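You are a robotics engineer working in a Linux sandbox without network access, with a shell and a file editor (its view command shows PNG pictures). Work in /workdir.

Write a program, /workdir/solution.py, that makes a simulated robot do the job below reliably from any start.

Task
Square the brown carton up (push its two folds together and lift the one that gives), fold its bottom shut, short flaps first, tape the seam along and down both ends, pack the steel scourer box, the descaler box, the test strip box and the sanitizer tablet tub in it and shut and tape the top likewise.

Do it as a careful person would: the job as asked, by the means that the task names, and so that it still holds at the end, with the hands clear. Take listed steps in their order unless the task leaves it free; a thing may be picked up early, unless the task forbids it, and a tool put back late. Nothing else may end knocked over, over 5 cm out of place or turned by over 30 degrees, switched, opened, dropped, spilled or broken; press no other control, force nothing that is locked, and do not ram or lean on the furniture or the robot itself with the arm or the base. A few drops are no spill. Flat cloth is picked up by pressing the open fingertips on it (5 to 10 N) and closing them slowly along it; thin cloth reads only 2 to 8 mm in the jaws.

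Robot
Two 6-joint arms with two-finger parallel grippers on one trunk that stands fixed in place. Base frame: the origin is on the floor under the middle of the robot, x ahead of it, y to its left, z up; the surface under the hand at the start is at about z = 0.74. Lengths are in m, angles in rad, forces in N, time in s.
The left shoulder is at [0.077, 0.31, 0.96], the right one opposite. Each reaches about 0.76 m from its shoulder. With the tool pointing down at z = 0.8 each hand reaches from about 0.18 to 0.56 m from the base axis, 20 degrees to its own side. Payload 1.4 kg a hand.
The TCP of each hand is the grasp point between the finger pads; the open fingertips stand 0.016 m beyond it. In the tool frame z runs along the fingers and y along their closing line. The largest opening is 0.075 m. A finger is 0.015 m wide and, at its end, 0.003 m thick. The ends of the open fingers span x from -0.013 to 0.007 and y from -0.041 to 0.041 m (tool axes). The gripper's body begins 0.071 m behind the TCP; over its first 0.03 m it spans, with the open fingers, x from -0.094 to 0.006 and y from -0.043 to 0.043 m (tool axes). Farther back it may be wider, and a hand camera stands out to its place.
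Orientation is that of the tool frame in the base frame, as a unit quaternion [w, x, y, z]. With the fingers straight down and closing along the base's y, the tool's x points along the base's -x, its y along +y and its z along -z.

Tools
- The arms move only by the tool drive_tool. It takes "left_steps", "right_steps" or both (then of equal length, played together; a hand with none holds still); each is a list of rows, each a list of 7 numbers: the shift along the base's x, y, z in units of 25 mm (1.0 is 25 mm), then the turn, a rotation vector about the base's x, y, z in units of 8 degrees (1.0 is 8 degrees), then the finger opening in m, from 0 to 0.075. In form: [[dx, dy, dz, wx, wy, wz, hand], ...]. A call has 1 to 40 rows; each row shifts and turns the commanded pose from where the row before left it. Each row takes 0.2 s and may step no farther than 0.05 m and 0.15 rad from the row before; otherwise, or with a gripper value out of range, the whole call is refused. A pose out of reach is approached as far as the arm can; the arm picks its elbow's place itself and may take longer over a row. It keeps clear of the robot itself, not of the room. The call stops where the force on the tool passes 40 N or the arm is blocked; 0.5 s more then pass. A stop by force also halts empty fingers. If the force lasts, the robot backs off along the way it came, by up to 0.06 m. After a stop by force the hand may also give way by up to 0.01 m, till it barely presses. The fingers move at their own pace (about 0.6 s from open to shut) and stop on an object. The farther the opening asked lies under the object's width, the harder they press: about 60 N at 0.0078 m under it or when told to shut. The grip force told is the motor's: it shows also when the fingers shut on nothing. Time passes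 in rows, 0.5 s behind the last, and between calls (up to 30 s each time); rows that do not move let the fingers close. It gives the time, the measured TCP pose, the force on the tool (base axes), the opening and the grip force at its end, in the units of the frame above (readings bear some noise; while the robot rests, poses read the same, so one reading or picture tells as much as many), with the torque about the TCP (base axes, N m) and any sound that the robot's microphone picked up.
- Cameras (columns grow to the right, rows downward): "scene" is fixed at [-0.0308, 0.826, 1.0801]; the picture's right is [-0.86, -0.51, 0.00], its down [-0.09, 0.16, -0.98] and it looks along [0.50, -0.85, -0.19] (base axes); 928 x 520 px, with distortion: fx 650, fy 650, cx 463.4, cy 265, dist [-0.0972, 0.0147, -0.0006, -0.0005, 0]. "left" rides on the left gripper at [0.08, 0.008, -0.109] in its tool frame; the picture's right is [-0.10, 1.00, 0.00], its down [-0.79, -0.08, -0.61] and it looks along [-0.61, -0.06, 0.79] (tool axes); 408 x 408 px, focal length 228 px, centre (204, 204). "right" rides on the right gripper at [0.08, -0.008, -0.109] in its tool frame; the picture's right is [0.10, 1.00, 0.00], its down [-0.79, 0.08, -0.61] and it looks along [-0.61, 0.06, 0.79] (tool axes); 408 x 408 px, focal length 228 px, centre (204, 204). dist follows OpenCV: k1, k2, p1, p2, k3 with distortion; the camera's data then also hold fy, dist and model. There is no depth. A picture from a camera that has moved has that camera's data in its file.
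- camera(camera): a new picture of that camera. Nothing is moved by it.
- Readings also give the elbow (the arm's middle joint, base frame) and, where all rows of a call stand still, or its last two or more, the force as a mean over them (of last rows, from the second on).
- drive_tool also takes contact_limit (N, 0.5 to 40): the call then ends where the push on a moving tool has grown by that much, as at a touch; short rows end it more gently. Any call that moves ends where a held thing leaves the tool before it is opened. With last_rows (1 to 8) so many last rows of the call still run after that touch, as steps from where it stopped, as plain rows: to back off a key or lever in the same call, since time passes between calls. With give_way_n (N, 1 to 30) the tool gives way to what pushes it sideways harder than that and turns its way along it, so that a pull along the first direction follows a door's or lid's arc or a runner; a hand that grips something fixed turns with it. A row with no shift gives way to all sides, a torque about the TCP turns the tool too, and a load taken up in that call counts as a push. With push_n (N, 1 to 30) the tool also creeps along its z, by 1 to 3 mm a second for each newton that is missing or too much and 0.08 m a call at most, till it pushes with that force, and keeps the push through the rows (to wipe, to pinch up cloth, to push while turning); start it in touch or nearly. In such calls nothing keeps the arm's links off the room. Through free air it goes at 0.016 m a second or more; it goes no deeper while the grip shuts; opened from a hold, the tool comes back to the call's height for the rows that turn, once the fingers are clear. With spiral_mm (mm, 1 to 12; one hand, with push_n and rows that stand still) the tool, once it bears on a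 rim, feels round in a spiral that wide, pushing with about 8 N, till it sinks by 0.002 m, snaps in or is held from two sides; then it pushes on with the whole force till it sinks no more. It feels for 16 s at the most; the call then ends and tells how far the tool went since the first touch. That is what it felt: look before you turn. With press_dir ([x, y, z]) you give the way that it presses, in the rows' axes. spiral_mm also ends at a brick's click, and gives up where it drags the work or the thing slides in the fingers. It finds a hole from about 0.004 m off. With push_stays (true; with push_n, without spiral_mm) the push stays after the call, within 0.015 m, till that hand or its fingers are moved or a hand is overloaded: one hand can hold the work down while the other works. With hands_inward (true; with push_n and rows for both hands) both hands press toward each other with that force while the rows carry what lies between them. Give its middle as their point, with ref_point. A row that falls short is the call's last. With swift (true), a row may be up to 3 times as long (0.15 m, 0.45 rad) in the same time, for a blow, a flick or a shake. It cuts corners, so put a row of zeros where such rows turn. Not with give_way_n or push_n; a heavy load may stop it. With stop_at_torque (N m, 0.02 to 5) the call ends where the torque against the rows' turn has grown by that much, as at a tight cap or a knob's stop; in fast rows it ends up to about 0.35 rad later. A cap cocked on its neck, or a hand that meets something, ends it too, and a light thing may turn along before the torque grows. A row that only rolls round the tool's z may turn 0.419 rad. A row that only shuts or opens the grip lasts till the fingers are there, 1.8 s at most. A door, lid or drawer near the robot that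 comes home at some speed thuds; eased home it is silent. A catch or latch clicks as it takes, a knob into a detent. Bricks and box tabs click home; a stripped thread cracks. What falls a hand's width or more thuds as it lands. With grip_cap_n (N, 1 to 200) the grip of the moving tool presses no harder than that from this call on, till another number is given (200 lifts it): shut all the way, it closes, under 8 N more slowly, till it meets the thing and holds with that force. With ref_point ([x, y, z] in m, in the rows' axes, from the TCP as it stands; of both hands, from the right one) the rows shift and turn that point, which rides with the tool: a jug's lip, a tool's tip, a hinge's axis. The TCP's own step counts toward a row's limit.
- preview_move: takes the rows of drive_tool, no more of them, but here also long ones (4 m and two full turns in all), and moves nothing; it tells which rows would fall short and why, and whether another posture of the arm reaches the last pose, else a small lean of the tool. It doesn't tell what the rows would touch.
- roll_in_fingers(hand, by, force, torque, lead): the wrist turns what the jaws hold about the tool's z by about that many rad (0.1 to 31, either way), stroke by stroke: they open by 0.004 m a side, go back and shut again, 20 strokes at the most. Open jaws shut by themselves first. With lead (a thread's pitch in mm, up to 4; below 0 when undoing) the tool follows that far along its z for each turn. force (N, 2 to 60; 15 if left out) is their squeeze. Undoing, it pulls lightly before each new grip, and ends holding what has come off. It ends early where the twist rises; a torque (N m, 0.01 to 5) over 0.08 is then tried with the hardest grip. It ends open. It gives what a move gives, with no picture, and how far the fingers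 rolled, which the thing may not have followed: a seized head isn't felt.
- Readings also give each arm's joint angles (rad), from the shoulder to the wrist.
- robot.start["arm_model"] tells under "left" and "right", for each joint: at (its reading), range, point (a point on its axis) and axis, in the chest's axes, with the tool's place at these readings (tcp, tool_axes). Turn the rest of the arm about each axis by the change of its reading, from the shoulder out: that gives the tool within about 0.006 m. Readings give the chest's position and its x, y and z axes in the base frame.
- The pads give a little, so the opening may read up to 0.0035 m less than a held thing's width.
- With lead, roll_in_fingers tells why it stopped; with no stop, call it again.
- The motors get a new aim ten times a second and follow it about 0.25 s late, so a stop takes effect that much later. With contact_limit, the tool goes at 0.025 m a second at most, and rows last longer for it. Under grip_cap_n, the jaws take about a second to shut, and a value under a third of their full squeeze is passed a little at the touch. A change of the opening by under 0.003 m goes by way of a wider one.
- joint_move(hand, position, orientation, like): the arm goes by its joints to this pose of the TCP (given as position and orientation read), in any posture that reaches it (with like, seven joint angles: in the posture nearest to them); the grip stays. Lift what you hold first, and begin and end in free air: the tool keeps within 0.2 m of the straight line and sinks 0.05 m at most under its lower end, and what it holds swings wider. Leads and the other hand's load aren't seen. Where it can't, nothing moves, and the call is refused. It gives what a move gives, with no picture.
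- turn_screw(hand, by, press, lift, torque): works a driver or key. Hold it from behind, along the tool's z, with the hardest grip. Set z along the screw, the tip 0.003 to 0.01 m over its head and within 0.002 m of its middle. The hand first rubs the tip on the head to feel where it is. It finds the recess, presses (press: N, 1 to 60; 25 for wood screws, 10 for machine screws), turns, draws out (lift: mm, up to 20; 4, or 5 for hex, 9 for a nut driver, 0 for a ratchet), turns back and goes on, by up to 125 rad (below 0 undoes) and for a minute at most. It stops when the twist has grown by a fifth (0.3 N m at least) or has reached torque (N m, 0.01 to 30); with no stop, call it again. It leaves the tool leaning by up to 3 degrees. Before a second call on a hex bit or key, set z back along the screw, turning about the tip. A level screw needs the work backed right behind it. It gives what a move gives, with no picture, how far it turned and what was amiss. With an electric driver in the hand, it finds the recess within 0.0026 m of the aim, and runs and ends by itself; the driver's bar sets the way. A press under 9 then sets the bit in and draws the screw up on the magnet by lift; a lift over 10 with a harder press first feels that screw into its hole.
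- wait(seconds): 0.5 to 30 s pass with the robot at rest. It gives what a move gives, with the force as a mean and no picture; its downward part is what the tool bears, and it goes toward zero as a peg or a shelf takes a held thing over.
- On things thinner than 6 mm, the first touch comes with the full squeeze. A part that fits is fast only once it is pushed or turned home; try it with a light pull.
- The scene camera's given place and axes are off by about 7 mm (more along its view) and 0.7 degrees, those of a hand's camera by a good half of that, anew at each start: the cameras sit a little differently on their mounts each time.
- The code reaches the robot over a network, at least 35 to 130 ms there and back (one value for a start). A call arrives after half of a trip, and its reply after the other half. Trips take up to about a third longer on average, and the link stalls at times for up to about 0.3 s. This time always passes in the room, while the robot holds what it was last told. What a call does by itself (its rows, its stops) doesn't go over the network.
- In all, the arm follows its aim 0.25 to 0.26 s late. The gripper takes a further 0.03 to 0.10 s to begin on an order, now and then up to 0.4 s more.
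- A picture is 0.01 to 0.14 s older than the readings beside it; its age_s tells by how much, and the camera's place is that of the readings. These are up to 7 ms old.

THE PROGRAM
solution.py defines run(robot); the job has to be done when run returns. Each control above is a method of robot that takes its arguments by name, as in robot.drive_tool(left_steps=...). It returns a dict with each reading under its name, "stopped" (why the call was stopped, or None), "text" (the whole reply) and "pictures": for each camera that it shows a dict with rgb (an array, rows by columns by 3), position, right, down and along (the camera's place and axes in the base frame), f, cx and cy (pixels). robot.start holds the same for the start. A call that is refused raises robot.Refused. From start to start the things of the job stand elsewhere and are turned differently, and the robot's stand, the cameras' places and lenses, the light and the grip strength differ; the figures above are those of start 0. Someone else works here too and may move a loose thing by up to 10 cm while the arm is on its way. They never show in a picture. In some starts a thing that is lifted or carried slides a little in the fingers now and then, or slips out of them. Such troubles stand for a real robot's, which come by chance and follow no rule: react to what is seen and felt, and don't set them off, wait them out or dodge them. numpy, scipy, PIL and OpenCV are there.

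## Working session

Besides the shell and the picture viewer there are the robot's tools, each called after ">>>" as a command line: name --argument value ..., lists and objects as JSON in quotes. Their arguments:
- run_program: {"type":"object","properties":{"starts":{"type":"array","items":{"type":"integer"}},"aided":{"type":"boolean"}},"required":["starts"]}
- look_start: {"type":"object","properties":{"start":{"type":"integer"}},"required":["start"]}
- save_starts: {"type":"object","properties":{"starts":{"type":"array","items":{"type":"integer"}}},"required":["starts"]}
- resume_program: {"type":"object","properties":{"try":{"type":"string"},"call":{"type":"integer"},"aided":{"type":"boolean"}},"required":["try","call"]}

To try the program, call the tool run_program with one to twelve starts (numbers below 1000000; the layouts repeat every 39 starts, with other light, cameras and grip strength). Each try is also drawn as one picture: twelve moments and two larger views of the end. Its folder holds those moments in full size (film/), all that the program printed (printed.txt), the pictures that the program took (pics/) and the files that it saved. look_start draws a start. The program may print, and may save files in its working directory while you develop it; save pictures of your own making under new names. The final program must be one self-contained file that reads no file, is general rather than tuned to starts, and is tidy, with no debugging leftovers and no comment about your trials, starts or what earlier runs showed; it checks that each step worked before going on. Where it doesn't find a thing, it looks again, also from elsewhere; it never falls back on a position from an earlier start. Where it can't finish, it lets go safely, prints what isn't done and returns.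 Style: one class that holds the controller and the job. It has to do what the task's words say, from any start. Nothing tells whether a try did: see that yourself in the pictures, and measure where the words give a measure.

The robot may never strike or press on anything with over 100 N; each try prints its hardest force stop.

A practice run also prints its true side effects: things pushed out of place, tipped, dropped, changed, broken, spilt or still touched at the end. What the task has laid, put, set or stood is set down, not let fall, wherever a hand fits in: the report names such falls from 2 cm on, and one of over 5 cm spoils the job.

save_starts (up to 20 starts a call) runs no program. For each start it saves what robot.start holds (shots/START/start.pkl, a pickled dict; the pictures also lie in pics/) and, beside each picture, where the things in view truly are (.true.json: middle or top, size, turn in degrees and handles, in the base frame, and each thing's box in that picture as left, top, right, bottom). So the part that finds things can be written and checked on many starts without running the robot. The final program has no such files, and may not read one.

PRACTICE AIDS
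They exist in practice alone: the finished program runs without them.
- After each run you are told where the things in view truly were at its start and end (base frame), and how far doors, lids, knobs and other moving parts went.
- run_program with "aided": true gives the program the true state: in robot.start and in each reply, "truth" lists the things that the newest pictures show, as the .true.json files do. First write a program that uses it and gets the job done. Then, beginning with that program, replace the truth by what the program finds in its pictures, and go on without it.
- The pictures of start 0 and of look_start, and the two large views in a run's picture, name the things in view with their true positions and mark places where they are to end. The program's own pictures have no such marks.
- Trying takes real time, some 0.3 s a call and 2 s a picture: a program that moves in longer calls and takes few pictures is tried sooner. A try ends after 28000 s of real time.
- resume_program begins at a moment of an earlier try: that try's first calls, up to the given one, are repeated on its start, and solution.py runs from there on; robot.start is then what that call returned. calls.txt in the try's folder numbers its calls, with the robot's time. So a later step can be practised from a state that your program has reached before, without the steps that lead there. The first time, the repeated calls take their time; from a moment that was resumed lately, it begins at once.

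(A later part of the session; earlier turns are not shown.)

```bash
cd /workdir; cat src/g_job.py src/f_pack.py
```

```text
    # ------------------------------------------------------------------ the job

    def attempt(self, step, *arguments):
        """Run a step and tell whether it got through. If not, the hands are taken back."""
        try:
            step(*arguments)
            return True
        except (Failed, self.robot.Refused) as failure:
            print(f'Trouble: {failure}.')
            self.withdraw()
            return False

    def insist(self, step, *arguments):
        if not any(self.attempt(step, *arguments) for _ in range(3)):
            raise Failed('a step has failed three times')

    def square(self):
        for _ in range(4):
            self.attempt(self.square_up)
            self.find_carton(*(dict(corner=rad(angle)) for angle in (2, 30, 55, 75, 88)))
            if self.carton['corner'] > rad(78):
                self.squared = True
                return
        raise Failed('the carton does not stay square')

    def roll_to(self, roll):
        for _ in range(7):
            before = self.carton['roll']
            lying = abs(np.cos(before)) < 0.5
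            if abs(before - roll) < 0.1:
                return
            if lying and self.carton['corner'] < rad(75):
                self.square()
            turned = self.attempt(self.stand_up) if lying else self.attempt(self.carry_carton, True)
            self.find_carton(dict(roll=before), dict(roll=before - np.pi / 2))
            if not turned:
                self.centre_carton()
        raise Failed('the carton does not turn over')

    def centre_carton(self):
        """Slide the carton back if it has wandered off the work spot."""
        off = self.carton_pose() - self.work_spot()
        if np.linalg.norm(off[:2]) > 0.035 or abs(off[2]) > rad(14):
            self.attempt(self.carry_carton, False)
            self.find_carton()

    def fold_flaps(self):
        end = upper_end(self.carton)
        for _ in range(6):
            if self.carton[end][::2].max() < rad(18):
                folded = self.attempt(self.fold_short_flaps, 158 if self.unpacked else 151)
                self.find_carton(*self.foldings([0], [10, 90]))
                if not folded:
                    continue
            self.centre_carton()
            self.attempt(self.fold_long_flaps)
            self.find_carton(*self.foldings([5, 28, 52], [90]))
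            if self.carton[end][::2].min() > rad(40):
                return
        raise Failed('the flaps do not stay folded')

    def make_stick(self, step):
        """Run a taping step until the tape is there. A gun that sits askew in the fingers misses the seam: aim beside it, then take it anew."""
        for usual in (self.aside, 0):
            for self.aside in (usual, usual + 0.012, usual - 0.012):
                if self.attempt(step):
                    return
                self.find_tape()
            self.insist(self.put_gun, self.gun_stand)
        raise Failed('the tape does not stick')

    def tape(self):
        """Tape the right half of the seam and the right end, turn the carton round and do the same again."""
        for half in range(2):
            self.centre_carton()
            self.aside = 0
            self.make_stick(self.tape_seam)
            self.make_stick(self.tape_end)
            if not half:
                self.turn_round()

    def pack(self):
        self.centre_carton()
        went_well = self.attempt(self.find_items, self.unpacked)
        for _ in range(30):
            if not self.unpacked:
                return
            self.park('left')
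            went_well = self.attempt(self.pack_next, went_well)
            if not went_well:
                views = self.find_carton()
                self.find_packed()
                self.find_items(self.unpacked[:1], views)
        raise Failed(f'the {self.unpacked[0]} cannot be packed')

    def return_gun(self):
        for _ in range(3):
            self.insist(self.put_gun, self.gun_home)
            self.move(rows=2, right=dict(w=OPEN))
            self.find_gun(self.gun_home, [self.look('right')])
            if self.gun_is_at(self.gun_home, 0.025):
                return self.park(*SIDE)
        raise Failed('the tape gun does not come to lie in its place')

    def stages(self):
        return [('finding the things', self.insist, self.survey), ('laying the tape gun ready', self.insist, self.stand_gun),
                ('squaring the carton up', self.square), ('turning its bottom up', self.roll_to, -np.pi),
                ('folding its bottom shut', self.fold_flaps), ('taping its bottom', self.tape),
                ('standing it upright', self.roll_to, -2 * np.pi), ('packing it', self.pack),
                ('folding its top shut', self.fold_flaps), ('taping its top', self.tape), ('putting the tape gun back', self.return_gun)]

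    def work(self):
        """Do the job. Where it cannot be finished, put the gun back, take the hands away and tell what is left."""
        stages = self.stages()
        for k, (_, step, *arguments) in enumerate(stages):
            try:
                step(*arguments)
            except Exception as failure:
                print(f'Giving up: {failure}. Not done:', '; '.join(name for name, *_ in stages[k:]) + '.')
                self.attempt(self.withdraw)
                if self.gun_home is not None:
                    self.attempt(self.return_gun)
                self.attempt(self.park, *SIDE)
                return
        print('The carton is packed, shut and taped.')

    # ------------------------------------------------------------------ packing

    def note_item(self, name, p, yaw, size):
        self.items[name] = p, yaw, size
        self.obstacles[name] = [block(p + size[2] / 2 * UP, size, rz(yaw))]

    def gripping(self, name, p, yaw, tilt, shift, lean, lift, play):
        """The waypoint with the fingers about an item that stands there. The hand tilts toward its camera, along the item."""
        length, width, height = self.items[name][2]
        lift += max(height - 0.01, 0.02) + width / 2 * abs(rad(lean))
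        return dict(p=p + (shift * (length - width) - 0.005) * heading(yaw) + lift * UP, w=min(OPEN, width + play),
                    R=rz(yaw) @ rx(rad(lean)) @ ry(-rad(tilt)) @ DOWN, spare=0.002, apart=True)

    def plan_carry(self, name, hand, setting_down, usual, spread, but):
        """The best way for this hand to take the item and go on as `setting_down` says, and its worst shortfall."""
        p, yaw, size = self.items[name]
        out = self.outward(hand, p)
        ways, leeway = ([np.arctan2(out[1], out[0])], 50) if size[0] == size[1] else ([yaw, yaw + np.pi], 6)
        best = None, np.inf
        for way in (way for way in ways if heading(way) @ out > -0.6):
            def plan(tilt, shift, swing, lean, *rest):
                take = [dict(self.gripping(name, p, way + rad(swing), tilt, shift, lean, lift, 0.024), avoid=self.obstacles['carton']) for lift in (0.06, 0)]
                return {hand: take + setting_down(tilt, shift, *rest)}

            x, worst = self.choose(plan, [22, 0, 0, 0, *usual], [spread[0], 0.25, leeway, 4, *spread[1:]], but=[name, *but], tries=2)
            if worst < best[1]:
                best = plan(*x)[hand], worst
        return best

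    def berth(self, name):
        middle, u, v = self.carton_axes()
        return np.r_[middle[:2], TABLE + 2 * BOARD] + BERTHS[name] @ np.array([u, v])

    def plan_stowing(self, name):
        """The right hand's way with the item from the table to its berth. Boxes at the ends are lowered clear of the wall and slid up to it."""
        middle, u, v = self.carton_axes()
        along = BERTHS[name][0]
        berth, yaw, inward = self.berth(name), self.carton['yaw'] + np.pi * (along < 0), -np.sign(along) * (abs(along) > 0.05) * u
        rim = HEIGHT + FLAP + BOARD
        walls = np.array([block(np.r_[middle[:2], TABLE + rim / 2] + (half + 0.03) * way, (0.06, 0.3, rim), np.c_[way, np.cross(UP, way), UP])
                          for half, out in ((LENGTH / 2, u), (WIDTH / 2, v)) for way in (out, -out)])

        def setting_down(tilt, shift, lean_above, lean, steeper):
            stages = ((lean_above, rim + 0.015, 0.016), ((lean + lean_above) / 2, rim - 0.06, 0.016), (lean, 0.05, 0.012), (lean, 0.006, 0.012), (lean, 0, 0))
            return [dict(self.gripping(name, berth + gap * inward, yaw, tilt - steeper, shift, angle, lift, 0.008), avoid=walls) for angle, lift, gap in stages]

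        return self.plan_carry(name, 'right', setting_down, [0, 0, 0], [12, 9, 9, 4], ['carton'])

    def plan_relay(self, name):
        """The left hand's way with the item to a free place from where the right hand can stow it."""
        p, yaw, size = self.items[name]
        spots = np.array([(x, y, TABLE + 0.03) for x in np.arange(max(self.edge, 0.25) + 0.04, 0.46, 0.02) for y in np.arange(-0.08, 0.13, 0.02)])
        room = gaps(spots, self.slabs(name, 'table')) - 0.05
        far = np.max([np.linalg.norm((spots - arm_base(hand))[:, :2], axis=1) for hand in SIDE], 0)
        order = [k for k in np.argsort(np.maximum(far, 0.43) - 3 * np.minimum(room, 0.035)) if room[k] > 0.01]
        best, least = None, 0.9
        for k, way in itertools.product(order[:6:2], rad([-35, -70, 10])):
            spot = np.r_[spots[k, :2], TABLE]

            def setting_down(tilt, shift, lean, swing):
                return [self.gripping(name, spot, way + rad(swing), tilt, shift, lean, lift, 0.022) for lift in (0.06, 0.04, 0.02, 0)]

            path, worst = self.plan_carry(name, 'left', setting_down, [0, 0], [20, 3, 6], [])
            self.note_item(name, spot, way, size)
            worst = max(worst, self.plan_stowing(name)[1] if worst < least else 1)
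            self.note_item(name, p, yaw, size)
            if worst < least:
                best, least = (path, spot, way), worst
            if least < 0.5:
                break
        return best

    def carry_item(self, name, hand, path):
        """Take the item and set it down along this path; tells whether it was still there to be taken."""
        over, at, *onward = path
        p, yaw, size = self.items[name]
        self.travel(**{hand: dict(over, w=OPEN)})
        if not self.make_out_item([self.look(hand)], name):
            raise Failed(f'the {name} is not where it was')
        now, turned, size_now = self.items[name]
        turned = ((turned - yaw + np.pi / 2) % np.pi - np.pi / 2) * (size[0] > size[1])
        if size_now != size or np.linalg.norm(now - p) > 0.01 or abs(turned) > rad(8):
            return False
        over, at = (dict(to, p=now + rz(turned) @ (to['p'] - p), R=rz(turned) @ to['R']) for to in (over, at))
        self.move(0.012, **{hand: [dict(over, p=over['p'] - 0.015 * UP), at]})
        self.settle(hand, within=0.002, tries=2)
        self.move(rows=4, **{hand: dict(w=size[1] - 0.006)})
        if not -0.005 < self.reply[hand + '_width'] - size[1] < 0.006:
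            self.move(rows=3, **{hand: at})
            raise Failed(f'the {name} is not in the fingers')
        corners = self.obstacles.pop(name)[0]
        overhang = max(0, PLATFORM[..., 0].max() + 0.02 - corners[:, 0].min())
        corners = (corners - at['p']) @ at['R']
        self.held[hand] = np.c_[corners + 0.3 * (corners.mean(0) - corners), np.full(8, 0.012)]
        try:
            self.move(0.015, **{hand: [dict(p=at['p'] + [overhang, 0, lift]) for lift in (0.003, 0.06)]})
            self.set_down(hand, onward)
        except Failed:
            if self.grips(hand):
                if np.linalg.norm((self.aimed(hand)[0] - onward[0]['p'])[:2]) < 0.05:
                    self.move(0.015, **{hand: dict(onward[0], w=self.opening[hand])})
                self.set_down(hand, [dict(at, p=at['p'] + [overhang, 0, lift]) for lift in (0.06, 0.04, 0.02, 0)])
            raise
        return True

    def set_down(self, hand, path):
        """Lower what the hand holds along this path, let it go and come back."""
        holding = [dict(to, w=self.opening[hand]) for to in path]
        self.travel(**{hand: holding[0]})
        self.move(0.02, **{hand: holding[1:-2]})
        self.settle(hand, within=0.002, tries=2)
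        self.move(0.008, **{hand: holding[-2:]})
        self.note('down', self.pose(hand)[0] - path[-1]['p'], self.reply[hand + '_width'])
        if not self.grips(hand) or self.pose(hand)[0][2] > path[-1]['p'][2] + 0.018:
            raise Failed('the item does not come down in its place')
        self.move(rows=3, **{hand: dict(w=path[-1]['w'])})
        self.unload(hand)
        self.move(0.02, **{hand: [dict(p=path[-1]['p'] + 0.03 * UP), *path[-3::-1]]})

    def shove(self, hand, name, edge, way, far):
        """Put a fingertip down beside this point of a thing that is out of grasp, and push it that way."""
        def plan(*lean):
            return {hand: [dict(p=edge + gone * way + lift * UP, R=pointing(self.outward(hand, edge), *lean), w=0, at=TIP)
                           for gone, lift in ((-0.025, 0.045), (-0.025, 0), (far, 0), (far - 0.015, 0.06))]}

        self.park(other(hand))
        paths = self.planned(plan, [60, 0, 0], [20, 20, 50], but=[name])
        self.approach(paths)
        self.follow(paths, 1, step=0.008)

    def turn_item(self, name):
        """Push an item that is out of grasp at one end, so that it turns: away from the platform, or round toward the left arm."""
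        p, yaw, (length, width, height) = self.items[name]
        out = self.outward('left', p) if p[0] > 0.3 else heading(0)
        along, across = (way * np.copysign(1, way @ out) for way in (heading(yaw), heading(yaw + np.pi / 2)))
        p = p + (height - 0.014) * UP
        if p[0] > 0.3:
            return self.shove('left', name, p - 0.7 * (length - width) * along + width / 2 * across, -out, 0.05)
        for way, hand in itertools.product((along, -along), SIDE):
            with contextlib.suppress(Failed):
                return self.shove(hand, name, p - length / 2 * way - 0.25 * width * across, way, 0.05)
        raise Failed(f'the {name} is out of reach')

    def pack_next(self, stretch):
        """Stow the next item if the right hand can take it, or else bring it into its reach. With `stretch` it also reaches over to the left."""
        name = self.unpacked[0]
        path, worst = self.plan_stowing(name)
        if worst < 0.9 and self.items[name][0][1] < (0.2 if stretch else 0.14):
            if self.carry_item(name, 'right', path):
                self.find_carton()
                self.find_packed()
                if name in self.unpacked:
                    raise Failed(f'the {name} is not in the carton')
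            return
        relay = self.plan_relay(name)
        self.park('right')
        if not relay:
            self.turn_item(name)
            self.find_items([name])
        elif self.carry_item(name, 'left', relay[0]):
            self.note_item(name, *relay[1:], self.items[name][2])
        self.park('left')
```

```bash
cd /workdir; cat src/a_head.py | sed -n 1,140p; cat src/b_ctl.py src/b_plan.py
```

```text
import contextlib
import functools
import itertools
import re

import cv2
import numpy as np
from scipy.ndimage import binary_fill_holes, map_coordinates
from scipy.optimize import least_squares
from scipy.spatial.transform import Rotation

SIDE = {'left': 1, 'right': -1}
TABLE = 0.74
UP = np.array([0, 0, 1.0])
DOWN = np.diag([-1.0, 1, -1])
CORNERS = np.array(list(itertools.product((0, 1.0), repeat=3)))

# Arm: link frames, joint limits, joint stiffness (N m / rad) and the lag that friction causes (rad).
FLANGE = np.array([[0, 0, 1], [0, 1, 0], [-1, 0, 0.0]])
WRIST_TO_TCP = np.array([0.044, 0, 0.1663])
LOW = np.array([-2.5, -1.536, 0.3, -1.536, -1.536, -2.059])
HIGH = np.array([2.5, 2.059, 3.054, 1.536, 1.536, 2.059])
LEVER = np.array([0.45, 0.45, 0.35, 0.25, 0.18, 0.06])
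STIFFNESS = np.array([80, 80, 80, 10, 10, 10.0])
LAG = np.radians([0.22, 0.1, 0.62, 0.8, 0.8, 0.72])
OPEN = 0.075
TIP = np.array([0.005, 0, 0.016])
OUTER_TIP = TIP - [0, OPEN / 2, 0]
CAMERA = np.array([0.08, 0, -0.109])

# Views of the flat carton that tell most about each arm's errors: distance, dip, swing and roll.
SURVEY = {'right': ((0.44, 55, -40, 40), (0.34, 40, -50, -60), (0.34, 70, -10, 50), (0.38, 45, 30, 80), (0.42, 40, 45, 10)),
          'left': ((0.44, 45, -20, -80), (0.42, 40, 25, -70), (0.26, 45, 20, 30), (0.42, 40, -40, 30), (0.44, 55, -55, 40))}

# Balls (x, y, z, radius) that cover one finger, from its pad outward, and the rest of the hand.
FINGER_BALLS = np.array([(-3, 2, 11, 5), (-3, 3, 0, 7), (-5, 6, -18, 11), (-25, 5, -18, 9), (-7, 8, -38, 14), (-30, 8, -38, 14), (-50, 6, -40, 10),
                         (-8, 11, -60, 15), (-35, 11, -60, 15), (-62, 10, -58, 13), (-85, 10, -60, 11)]) / 1000
HAND_BALLS = np.array([*itertools.product((-77, -44, -11), (-27, 0, 27), [-85], [19]), (-44, 0, -115, 33), (-44, 0, -145, 33),
                       (-44, 0, -180, 34), (15, 0, -125, 10), (40, 0, -125, 10), (62, 0, -125, 10), (87, 0, -120, 21)]) / 1000
TOOL_BALLS = np.r_[FINGER_BALLS, FINGER_BALLS * [1, -1, 1, 1], HAND_BALLS]

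# Outlines of the open fingertips in the right hand's picture (px), and the points that they start from.
TIP_OUTLINES = (np.array([(-21, 25), (-3, 0), (0, 0), (2, 2), (3, 12), (1, 27)], float),
                np.array([(-7, 27), (-7, 11), (-3.5, 1.5), (-1, 0), (2, 0.5), (16, 25)], float))
TIP_POINTS = np.array([[0.0068, -0.0385, 0.0145], [0.0066, 0.0397, 0.0145]])
HAND_OUTLINE = np.array([(142, 165), (110, 195), (45, 243), (2, 300), (60, 408), (340, 408), (385, 298), (272, 176),
                         (252, 180), (252, 300), (205, 300), (195, 272), (143, 268), (151, 185)], float)

# Views of the squared carton, tried in turn, of its inside and of its right end.
CARTON_VIEWS = (dict(left=(0.45, 42, -25, -70), right=(0.41, 40, 0, 0)), dict(left=(0.45, 50, -10, 0), right=(0.36, 48, 25, -20)))
INSIDE_VIEW, END_VIEW = (0.33, 88, 0, 0), (0.25, 45, 60, 0)

# Carton: inner length and width, height of the long walls, flap length, board thickness.
LENGTH, WIDTH, HEIGHT, FLAP, BOARD = 0.24, 0.17, 0.112, 0.086, 0.0035
END, FLANK = LENGTH / 2 + BOARD, WIDTH / 2 + BOARD

WORK_SPOT = np.array([0.39, -0.2, -1.3])

# Things to pack: their size, and their place in the carton, along and across it. The short flaps pass over the low ones.
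ITEMS = {'steel scourer box': (0.095, 0.055, 0.045), 'descaler box': (0.09, 0.05, 0.036), 'test strip box': (0.075, 0.04, 0.026),
         'sanitizer tablet tub': (0.05, 0.05, 0.045)}
BERTHS = dict(zip(ITEMS, ((0, 0.033), (-0.074, -0.034), (0.081, -0.036), (0.0075, -0.027))))

# Hue (degrees), saturation, and how strictly other hues are left out.
COLOURS = {'card': (35, 0.36, 0.8), 'gun': (2, 0.8, 1.6), 'floor': (15, 0.4, 2.5),
           **dict(zip(ITEMS, ((218, 0.45, 1), (134, 0.25, 0.7), (49, 0.75, 1.5), (-10, 0.6, 1.6))))}

# Tape gun, in its own axes: x from the handle to the nose, z up as it lies.
GUN_HEIGHT, GUN_WEIGHT, GUN_MIDDLE, HANDLE_WIDTH = 0.029, 4.5, np.array([0.02, 0, 0]), 0.022
ROLL, ROLLER, ROLLER_RADIUS = np.array([0.0376, 0.0077, 0]), np.array([0.1405, -0.05, 0]), 0.013
GUN_BALLS = np.array([(-138, -17, 0, 18), (-105, -17, 0, 18), (-70, -17, 0, 18), (-35, -17, 0, 18), (105, -35, 0, 28),
                      *[(37 + 32 * np.cos(a), 7.5 + 32 * np.sin(a), 0, 29) for a in np.arange(6) * np.pi / 3],
                      (140, -50, 15, 14), (140, -50, -15, 14), (127, -25, 15, 14), (127, -25, -15, 14)]) / 1000


def turn(vector):
    return Rotation.from_rotvec(np.asarray(vector, float)).as_matrix()


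def turn_vector(matrix):
    return Rotation.from_matrix(matrix).as_rotvec()


def axis_turn(axis, angle):
    R = np.zeros(np.shape(angle) + (3, 3))
    i, k = (axis + 1) % 3, (axis + 2) % 3
    R[..., axis, axis] = 1
    R[..., i, i] = R[..., k, k] = np.cos(angle)
    R[..., k, i] = np.sin(angle)
    R[..., i, k] = -R[..., k, i]
    return R


rx, ry, rz = (functools.partial(axis_turn, axis) for axis in range(3))


def rad(degrees):
    return np.radians(degrees)


def unit(v):
    return np.asarray(v, float) / np.linalg.norm(v)


def heading(a):
    return np.array([np.cos(a), np.sin(a), 0])


def frame(z, x):
    """The orientation with this z axis whose x axis is nearest to the given one."""
    z = unit(z)
    x = unit(x - z * (z @ x))
    return np.c_[x, np.cross(z, x), z]


def other(hand):
    return 'left' if hand == 'right' else 'right'


def arm_base(hand):
    return np.array([0.06, 0.3 * SIDE[hand], 0.96])


def forward(hand, joints):
    """TCP position, tool orientation and the shoulder, elbow and two wrist points, for one or many sets of joint angles."""
    a = joints.T
    swung = rz(a[0])
    upper, fore, last = (swung @ ry(angle) for angle in (a[1], a[1] + a[2] - np.pi / 2, a[1] + a[2] + a[3] - np.pi / 2))
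    shoulder = arm_base(hand) + 0.02 * swung[..., 0]
    elbow = shoulder + 0.264 * upper[..., 2]
    pitch = elbow + fore @ [0.245, 0, 0.06]
    wrist = pitch + 0.074 * last[..., 0]
    R = last @ rz(a[4]) @ rx(a[5]) @ FLANGE
    return wrist + R @ WRIST_TO_TCP, R, (shoulder, elbow, pitch, wrist, fore[..., 2], last[..., 2])


def inverse(hand, p, R):
    """Joint angles for one or many TCP poses. If a pose is too far away, the elbow bends backward."""
    x, y, z = (p - R @ WRIST_TO_TCP - arm_base(hand)).T
    yaw = np.arctan2(y, x)
class CartonJob:
    """Controller of both arms, perception and the steps of the job."""

    def __init__(self, robot):
        self.robot = robot
        self.reply = robot.start
        self.errors = {h: np.zeros(15) for h in SIDE}
        self.first_joints = {h: self.read_joints(h) for h in SIDE}
        self.opening = {h: OPEN for h in SIDE}
        self.payload = {h: (0.0, np.zeros(3)) for h in SIDE}
        self.held = {h: np.zeros((0, 4)) for h in SIDE}
        self.obstacles = {'table': [block([0.5, 0, TABLE - 0.1], [3, 3, 0.2])], 'platform': PLATFORM}
        self.carton, self.items, self.unpacked, self.squared = {}, {}, list(ITEMS), False
        self.rips, self.notch_height, self.aside, self.sag = 0, 0.013, 0, 0
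        self.edge = self.gun = self.gun_home = self.gun_stand = self.grasp = None
        self.command, self.aim, self.lag, self.wrench = {}, {}, {}, {}
        for hand in SIDE:
            self.take_command(hand)

    # ------------------------------------------------------------------ arm control

    def read_joints(self, hand):
        q, s = self.reply[hand + '_joint angles'], -SIDE[hand]
        return np.array([s * q[0], q[1], q[3], q[4], -s * (q[5] - np.pi / 2), s * q[6]])

    def place(self, hand, joints, at=(0, 0, 0), errors=None):
        """Where the tool point `at` truly is at these motor angles, and the tool's orientation."""
        errors = self.errors[hand] if errors is None else errors
        p, R, _ = forward(hand, joints + errors[:6])
        return p + R @ at + errors[6:9], R

    def pose(self, hand, at=(0, 0, 0)):
        return self.place(hand, self.read_joints(hand), at)

    def aimed(self, hand, at=(0, 0, 0)):
        return self.place(hand, self.aim[hand], at)

    def take_command(self, hand):
        """Take the pose in which the hand stands as the robot's command."""
        w, x, y, z = self.reply[hand + '_orientation']
        self.command[hand] = np.array(self.reply[hand + '_position']), Rotation.from_quat([x, y, z, w]).as_matrix()
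        self.aim[hand] = self.read_joints(hand)
        self.lag[hand], self.wrench[hand] = np.zeros(6), np.zeros(6)

    def stay(self, hand):
        """After a move that was cut short, tell the robot anew to hold the hand where it is."""
        self.take_command(hand)
        with contextlib.suppress(self.robot.Refused):
            self.reply = self.robot.joint_move(hand=hand, position=self.reply[hand + '_position'], orientation=self.reply[hand + '_orientation'],
                                               like=self.reply[hand + '_joint angles'])

    def solve(self, hand, p, R, at=(0, 0, 0)):
        """Motor angles that put the tool point `at` at this pose, or just short of it, and their distance from the limits."""
        a = inverse(hand, np.asarray(p) - R @ at - self.errors[hand][6:9], R) - self.errors[hand][:6]
        a += np.clip(LOW[2] + 0.1 - a[2], 0, 0.5) * np.array([0, -0.5, 1, -0.5, 0, 0])
        return a, min((a - LOW).min(), (HIGH - a).min())

    def move(self, step=0.03, rows=1, **paths):
        """Drive one or both hands through waypoints, both in time with each other.

        A waypoint is a dict with any of p (place of the tool point `at`), R, w (opening) and F (force
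        to exert there), or with q for motor angles; what is left out stays as it is.
        """
        paths = {h: path if isinstance(path, list) else [path] for h, path in paths.items()}
        now = {h: (self.aim[h], self.opening[h], self.wrench[h]) for h in paths}
        samples = {h: [] for h in paths}
        for k in range(max(map(len, paths.values()))):
            legs = {h: self.leg(h, now[h], path[k] if k < len(path) else {}, step) for h, path in paths.items()}
            count = max(rows, *(n for n, _ in legs.values()))
            for h, (_, along) in legs.items():
                samples[h] += [along((i + 1) / count) for i in range(count)]
                now[h] = samples[h][-1]
        self.play(samples)

    def leg(self, hand, start, to, step):
        """The number of rows that one leg of a path needs, and its state as a function of progress."""
        a0, opening, wrench0 = start
        at = np.asarray(to.get('at', (0, 0, 0)), float)
        p0, R0 = self.place(hand, a0, at)
        p1, R1 = np.asarray(to.get('p', p0), float), to.get('R', R0)
        spin = turn_vector(R1 @ R0.T)
        wrench1 = wrench0
        if 'F' in to:
            wrench1 = np.r_[to['F'], np.cross(R1 @ at, to['F'])]
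        if 'q' in to:
            need = np.abs((to['q'] - a0) * [1.3, 1.3, 1.3, 1, 1, 0.8]).max() / min(0.1, 3 * step)
        else:
            need = max(np.linalg.norm(p1 - p0) / step, np.linalg.norm(spin) / min(0.1, 5 * step))

        def along(f):
            if 'q' in to:
                a = a0 + f * (to['q'] - a0)
            else:
                a, margin = self.solve(hand, p0 + f * (p1 - p0), turn(f * spin) @ R0, at)
                if margin < -0.03:
                    raise Failed(f'the {hand} arm cannot reach {np.round(p1, 3)}')
            return a, float(to.get('w', opening)), wrench0 + f * (wrench1 - wrench0)

        return int(np.ceil(need + np.linalg.norm(wrench1[:3] - wrench0[:3]) / 2.5 - 1e-6)), along

    def play(self, samples):
        """Send the samples as rows. The command leads by what friction, payload and pressing take."""
        rows = {h: [] for h in samples}
        for step in zip(*samples.values()):
            targets = {}
            for hand, (a, opening, wrench) in zip(samples, step):
                change = a - self.aim[hand]
                wanted = np.sign(change) * friction(a) - self.lag[hand]
                self.lag[hand] += np.clip(wanted, -3 * np.abs(change), 3 * np.abs(change))
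                self.aim[hand], self.opening[hand], self.wrench[hand] = a, opening, wrench
                weight, centre = self.payload[hand]
                torque = jacobian(hand, a, np.zeros(3)).T @ wrench + jacobian(hand, a, centre)[2] * weight
                lead = self.lag[hand] + torque / STIFFNESS
                lead /= max(1, np.linalg.norm(forward(hand, a + lead)[0] - forward(hand, a)[0]) / 0.085)
                p, R, _ = forward(hand, np.clip(a + lead, LOW + 0.01, HIGH - 0.01))
                targets[hand] = p - self.command[hand][0], turn_vector(R @ self.command[hand][1].T)
                self.command[hand] = p, R
            parts = int(max(max(np.linalg.norm(d) / 0.049, np.linalg.norm(t) / 0.148) for d, t in targets.values())) + 1
            for hand, (d, t) in targets.items():
                rows[hand] += [[*(d / parts / 0.025).tolist(), *(t / parts / rad(8)).tolist(), self.opening[hand]]] * parts
        for k in range(0, max(map(len, rows.values())), 40):
            self.reply = self.robot.drive_tool(**{h + '_steps': r[k:k + 40] for h, r in rows.items()})
            self.rips += len(re.findall(r'\brip\b', self.reply['text']))
            if self.reply['stopped'] or 'out of reach' in self.reply['text']:
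                why = self.reply['stopped'] or 'out of reach'
                for hand in SIDE:
                    self.stay(hand)
                raise Failed(f'a move was stopped ({why})')

    def settle(self, *hands, within=0.001, tries=5):
        """Take out what friction leaves of the position error of hands that touch nothing."""
        for _ in range(tries):
            off = [h for h in hands if np.linalg.norm(self.pose(h, TIP)[0] - self.aimed(h, TIP)[0]) > within]
            if not off:
                break
            for hand in off:
                error = self.aim[hand] - self.read_joints(hand)
                way = np.sign(error)
                lag = way * np.maximum(way * (self.lag[hand] + error), 0.75 * friction(self.aim[hand]))
                self.lag[hand] = np.where(np.abs(error) * LEVER > within / 2, np.clip(lag, -0.08, 0.08), self.lag[hand])
            self.move(**{hand: {} for hand in off})

    def follow(self, paths, first=0, last=None, step=0.015):
        self.move(step, **{hand: path[first:last] for hand, path in paths.items()})

    def persist(self, paths, k, step):
        """Go on to waypoint k, and take that up again if a jolt stops it."""
        for _ in range(2):
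            with contextlib.suppress(Failed):
                return self.follow(paths, k, k + 1, step)
        self.follow(paths, k, k + 1, step)

    def push(self, paths, first=0, last=None, within=0.005, most=4):
        """Follow waypoints against a resistance along their `way`, harder or softer where a hand trails or leads; tells whether they got through."""
        extra = dict.fromkeys(paths, 0.0)
        for ways in list(zip(*paths.values()))[first:last]:
            for _ in range(3):
                self.move(0.012, **{h: dict(to, F=to['F'] + extra[h] * to['way']) for h, to in zip(paths, ways)})
                behind = {h: (to['p'] - self.pose(h, to['at'])[0]) @ to['way'] for h, to in zip(paths, ways)}
                for hand, to in zip(paths, ways):
                    give = to['way'] @ jacobian(hand, self.aim[hand], to['at'])[:3]
                    extra[hand] = np.clip(extra[hand] + 0.7 * behind[hand] / (give / STIFFNESS @ give), -most / 2, most)
                if max(behind.values()) < within:
                    break
            if max(behind.values()) > 3 * within:
                return False
        return True

    def grips(self, hand):
        return self.reply[hand + '_width'] > self.opening[hand] + 0.0012

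    def unload(self, hand):
        self.payload[hand], self.held[hand] = (0.0, np.zeros(3)), np.zeros((0, 4))

    def withdraw(self):
        """Note what has slipped out, ease off, and raise the hands from whatever they touch."""
        for hand in SIDE:
            if not self.grips(hand):
                self.unload(hand)
        if self.grasp and 'gun' not in self.obstacles and not len(self.held['right']):
            point, R = self.grasp
            p, tool = self.pose('right', -R.T @ point)
            self.note_gun(np.r_[p[:2], np.arctan2(*(tool @ R[0])[1::-1])])
        with contextlib.suppress(Failed):
            self.move(**{hand: dict(F=np.zeros(3)) for hand in SIDE})
        for hand in SIDE:
            self.stay(hand)
            p, R = self.aimed(hand)
            if p[2] < TABLE + 0.24:
                a, margin = self.solve(hand, p + 0.09 * UP - 0.015 * R[:, 2], R)
                with contextlib.suppress(Failed):
                    self.move(0.015, **{hand: dict(q=a if margin > 0 else self.aim[hand] - [0, 0.22, 0, 0, 0, 0])})

    # ------------------------------------------------------------------ planning

    def slabs(self, *but):
        return np.array([s for name, slabs in self.obstacles.items() if name not in but for s in slabs])

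    def balls(self, hand, joints, openings):
        centres, radii, keep = arm_balls(hand, joints + self.errors[hand][:6], openings, self.held[hand])
        return centres + self.errors[hand][6:9], radii, keep

    def postures(self, hand, path):
        """The motor angles at each of these waypoints."""
        if 'q' in path[0]:
            return np.array([to['q'] for to in path])
        p = np.array([to['p'] - to['R'] @ to['at'] if 'at' in to else to['p'] for to in path])
        return inverse(hand, p - self.errors[hand][6:9], np.array([to['R'] for to in path])) - self.errors[hand][:6]

    def shortfalls(self, paths, fixed):
        """By how much these paths lack joint range and clearance: 0 is ample, from 1 on they cannot be run.

        The robot stops short of its platform and its own arms by its readings, so those gaps count without their errors.
        A waypoint's `avoid` holds blocks that stand there at that moment only, `spare` a gap for the fingertips too.
        """
        lacks, balls = {}, {}
        for hand in SIDE:
            path = paths.get(hand) or [dict(q=self.aim[hand])]
            a = self.postures(hand, path)
            centres, radii, keep = self.balls(hand, a, [to.get('w', self.opening[hand]) for to in path])
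            p, _, (shoulder, elbow, *_) = forward(hand, a)
            as_read = centres - (self.place(hand, a)[0] - p)[:, None]
            balls[hand] = centres, as_read, radii
            if hand not in paths:
                continue
            room, wanted = gaps(centres, fixed), np.maximum(keep, [[to.get('spare', -1)] for to in path])
            if 'avoid' in path[0]:
                blocks = [to.get('avoid', path[0]['avoid']) for to in path]
                room = np.minimum(room, gaps(centres, np.array([np.resize(b, (max(map(len, blocks)), 8, 3)) for b in blocks])))
            own = np.stack([shoulder + f * (elbow - shoulder) for f in np.linspace(0, 1, 7)] + [shoulder - 0.05 * UP, shoulder - 0.1 * UP], 1)
            lacks[hand, 'joints'] = np.c_[np.maximum(LOW + 0.16 - a, a + 0.16 - HIGH) / 0.15, (0.8 - a[:, 2]) / 0.4]
            lacks[hand, 'things'] = (wanted + radii - room) / np.maximum(wanted, 0.008)
            lacks[hand, 'platform'] = (0.027 + radii - gaps(as_read, PLATFORM)) / 0.015
            posts = np.r_[MAST, arm_base(other(hand)) + np.outer([-0.08, -0.04, 0, 0.04], UP)]
            lacks[hand, 'posts'] = (0.085 + radii - distances(as_read, posts).min(2)) / 0.022
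            lacks[hand, 'own arm'] = (0.09 - (distances(as_read, own).min(2) - radii)[:, :len(TOOL_BALLS)].min(1)) / 0.028
            lacks[hand, 'jumps'] = np.abs(np.diff(a, axis=0)) - (9 if 'apart' in path[0] else 1.2)
        (*left, left_radii), (*right, right_radii) = balls.values()
        lacks['other arm'] = (0.028 + left_radii - (np.minimum(*map(distances, left, right)) - right_radii).min(2)) / 0.026
        self.lacks = lacks
        return np.maximum(np.concatenate([lack.ravel() for lack in lacks.values()]), 0)

    def choose(self, plan, usual, spread, but=(), tries=6):
        """The parameters near the usual ones for which `plan` gives paths with ample room, and their worst shortfall."""
        fixed, usual, spread = self.slabs(*but), np.asarray(usual, float), np.asarray(spread, float)
        random, best = np.random.default_rng(0), None
        for k in range(tries):
            fit = least_squares(lambda x: np.r_[self.shortfalls(plan(*(usual + spread * x)), fixed), 0.3 * x],
                                random.uniform(-1.8, 1.8, len(usual)) * (k > 0), bounds=(-2, 2), max_nfev=25, ftol=0.003)
            best = fit if best is None or fit.cost < best.cost else best
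            worst = best.fun[:-len(usual)].max()
            if worst < 0.5:
                break
        return usual + spread * best.x, worst

    def planned(self, plan, usual, spread, but=()):
        x, worst = self.choose(plan, usual, spread, but)
        if worst > 1:
            raise Failed('there is no room for the arms')
        return plan(*x)

    def free_spot(self, size, usual, spread):
        """A pose near the usual one at which a footprint of this size is on the table, clear of other things and of the gun's own place."""
        things = self.slabs('table', 'carton')
        home = gun_slabs(*self.gun_home)
        rim = np.array([(a, b, 0) for a in np.linspace(-1, 1, 9) for b in np.linspace(-1, 1, 9) if 1 in (abs(a), abs(b))]) * [*size, 0] / 2

        def misfit(x):
            spot = usual + spread * x
            points = rim @ rz(spot[2]).T + [spot[0], spot[1], TABLE + 0.02]
            lacks = np.r_[(0.025 - gaps(points, things)) / 0.005, (self.edge + 0.11 - spot[0]) / 0.01, -gaps(points, home) / 0.015 * self.squared]
            return np.r_[np.maximum(lacks, 0), x]

        return usual + spread * least_squares(misfit, np.zeros(3)).x

    def approach(self, paths):
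        self.travel(**{hand: path[0] for hand, path in paths.items()})

    def travel(self, **goals):
        """Bring the hands through free air to these waypoints, round whatever stands between."""
        ends = {h: self.postures(h, [to])[0] for h, to in goals.items()}
        widths = {h: to.get('w', self.opening[h]) for h, to in goals.items()}

        def plan(*x):
            paths = {}
            for (hand, end), bends in zip(ends.items(), np.reshape(x, (-1, 2, 6))):
                f = np.linspace(0, 1, 13)[1:, None]
                way = self.aim[hand] + f * (end - self.aim[hand]) + np.sin(np.pi * f * [1, 2]) @ bends
                paths[hand] = [dict(q=q, w=np.interp(t, [0.3, 0.7], [self.opening[hand], widths[hand]]), spare=min(0.025, 0.15 * min(t, 1 - t)))
                               for q, t in zip(way, f[:, 0])]
            return paths

        self.move(step=0.04, **self.planned(plan, np.zeros(12 * len(goals)), np.full(12 * len(goals), 0.4)))
```

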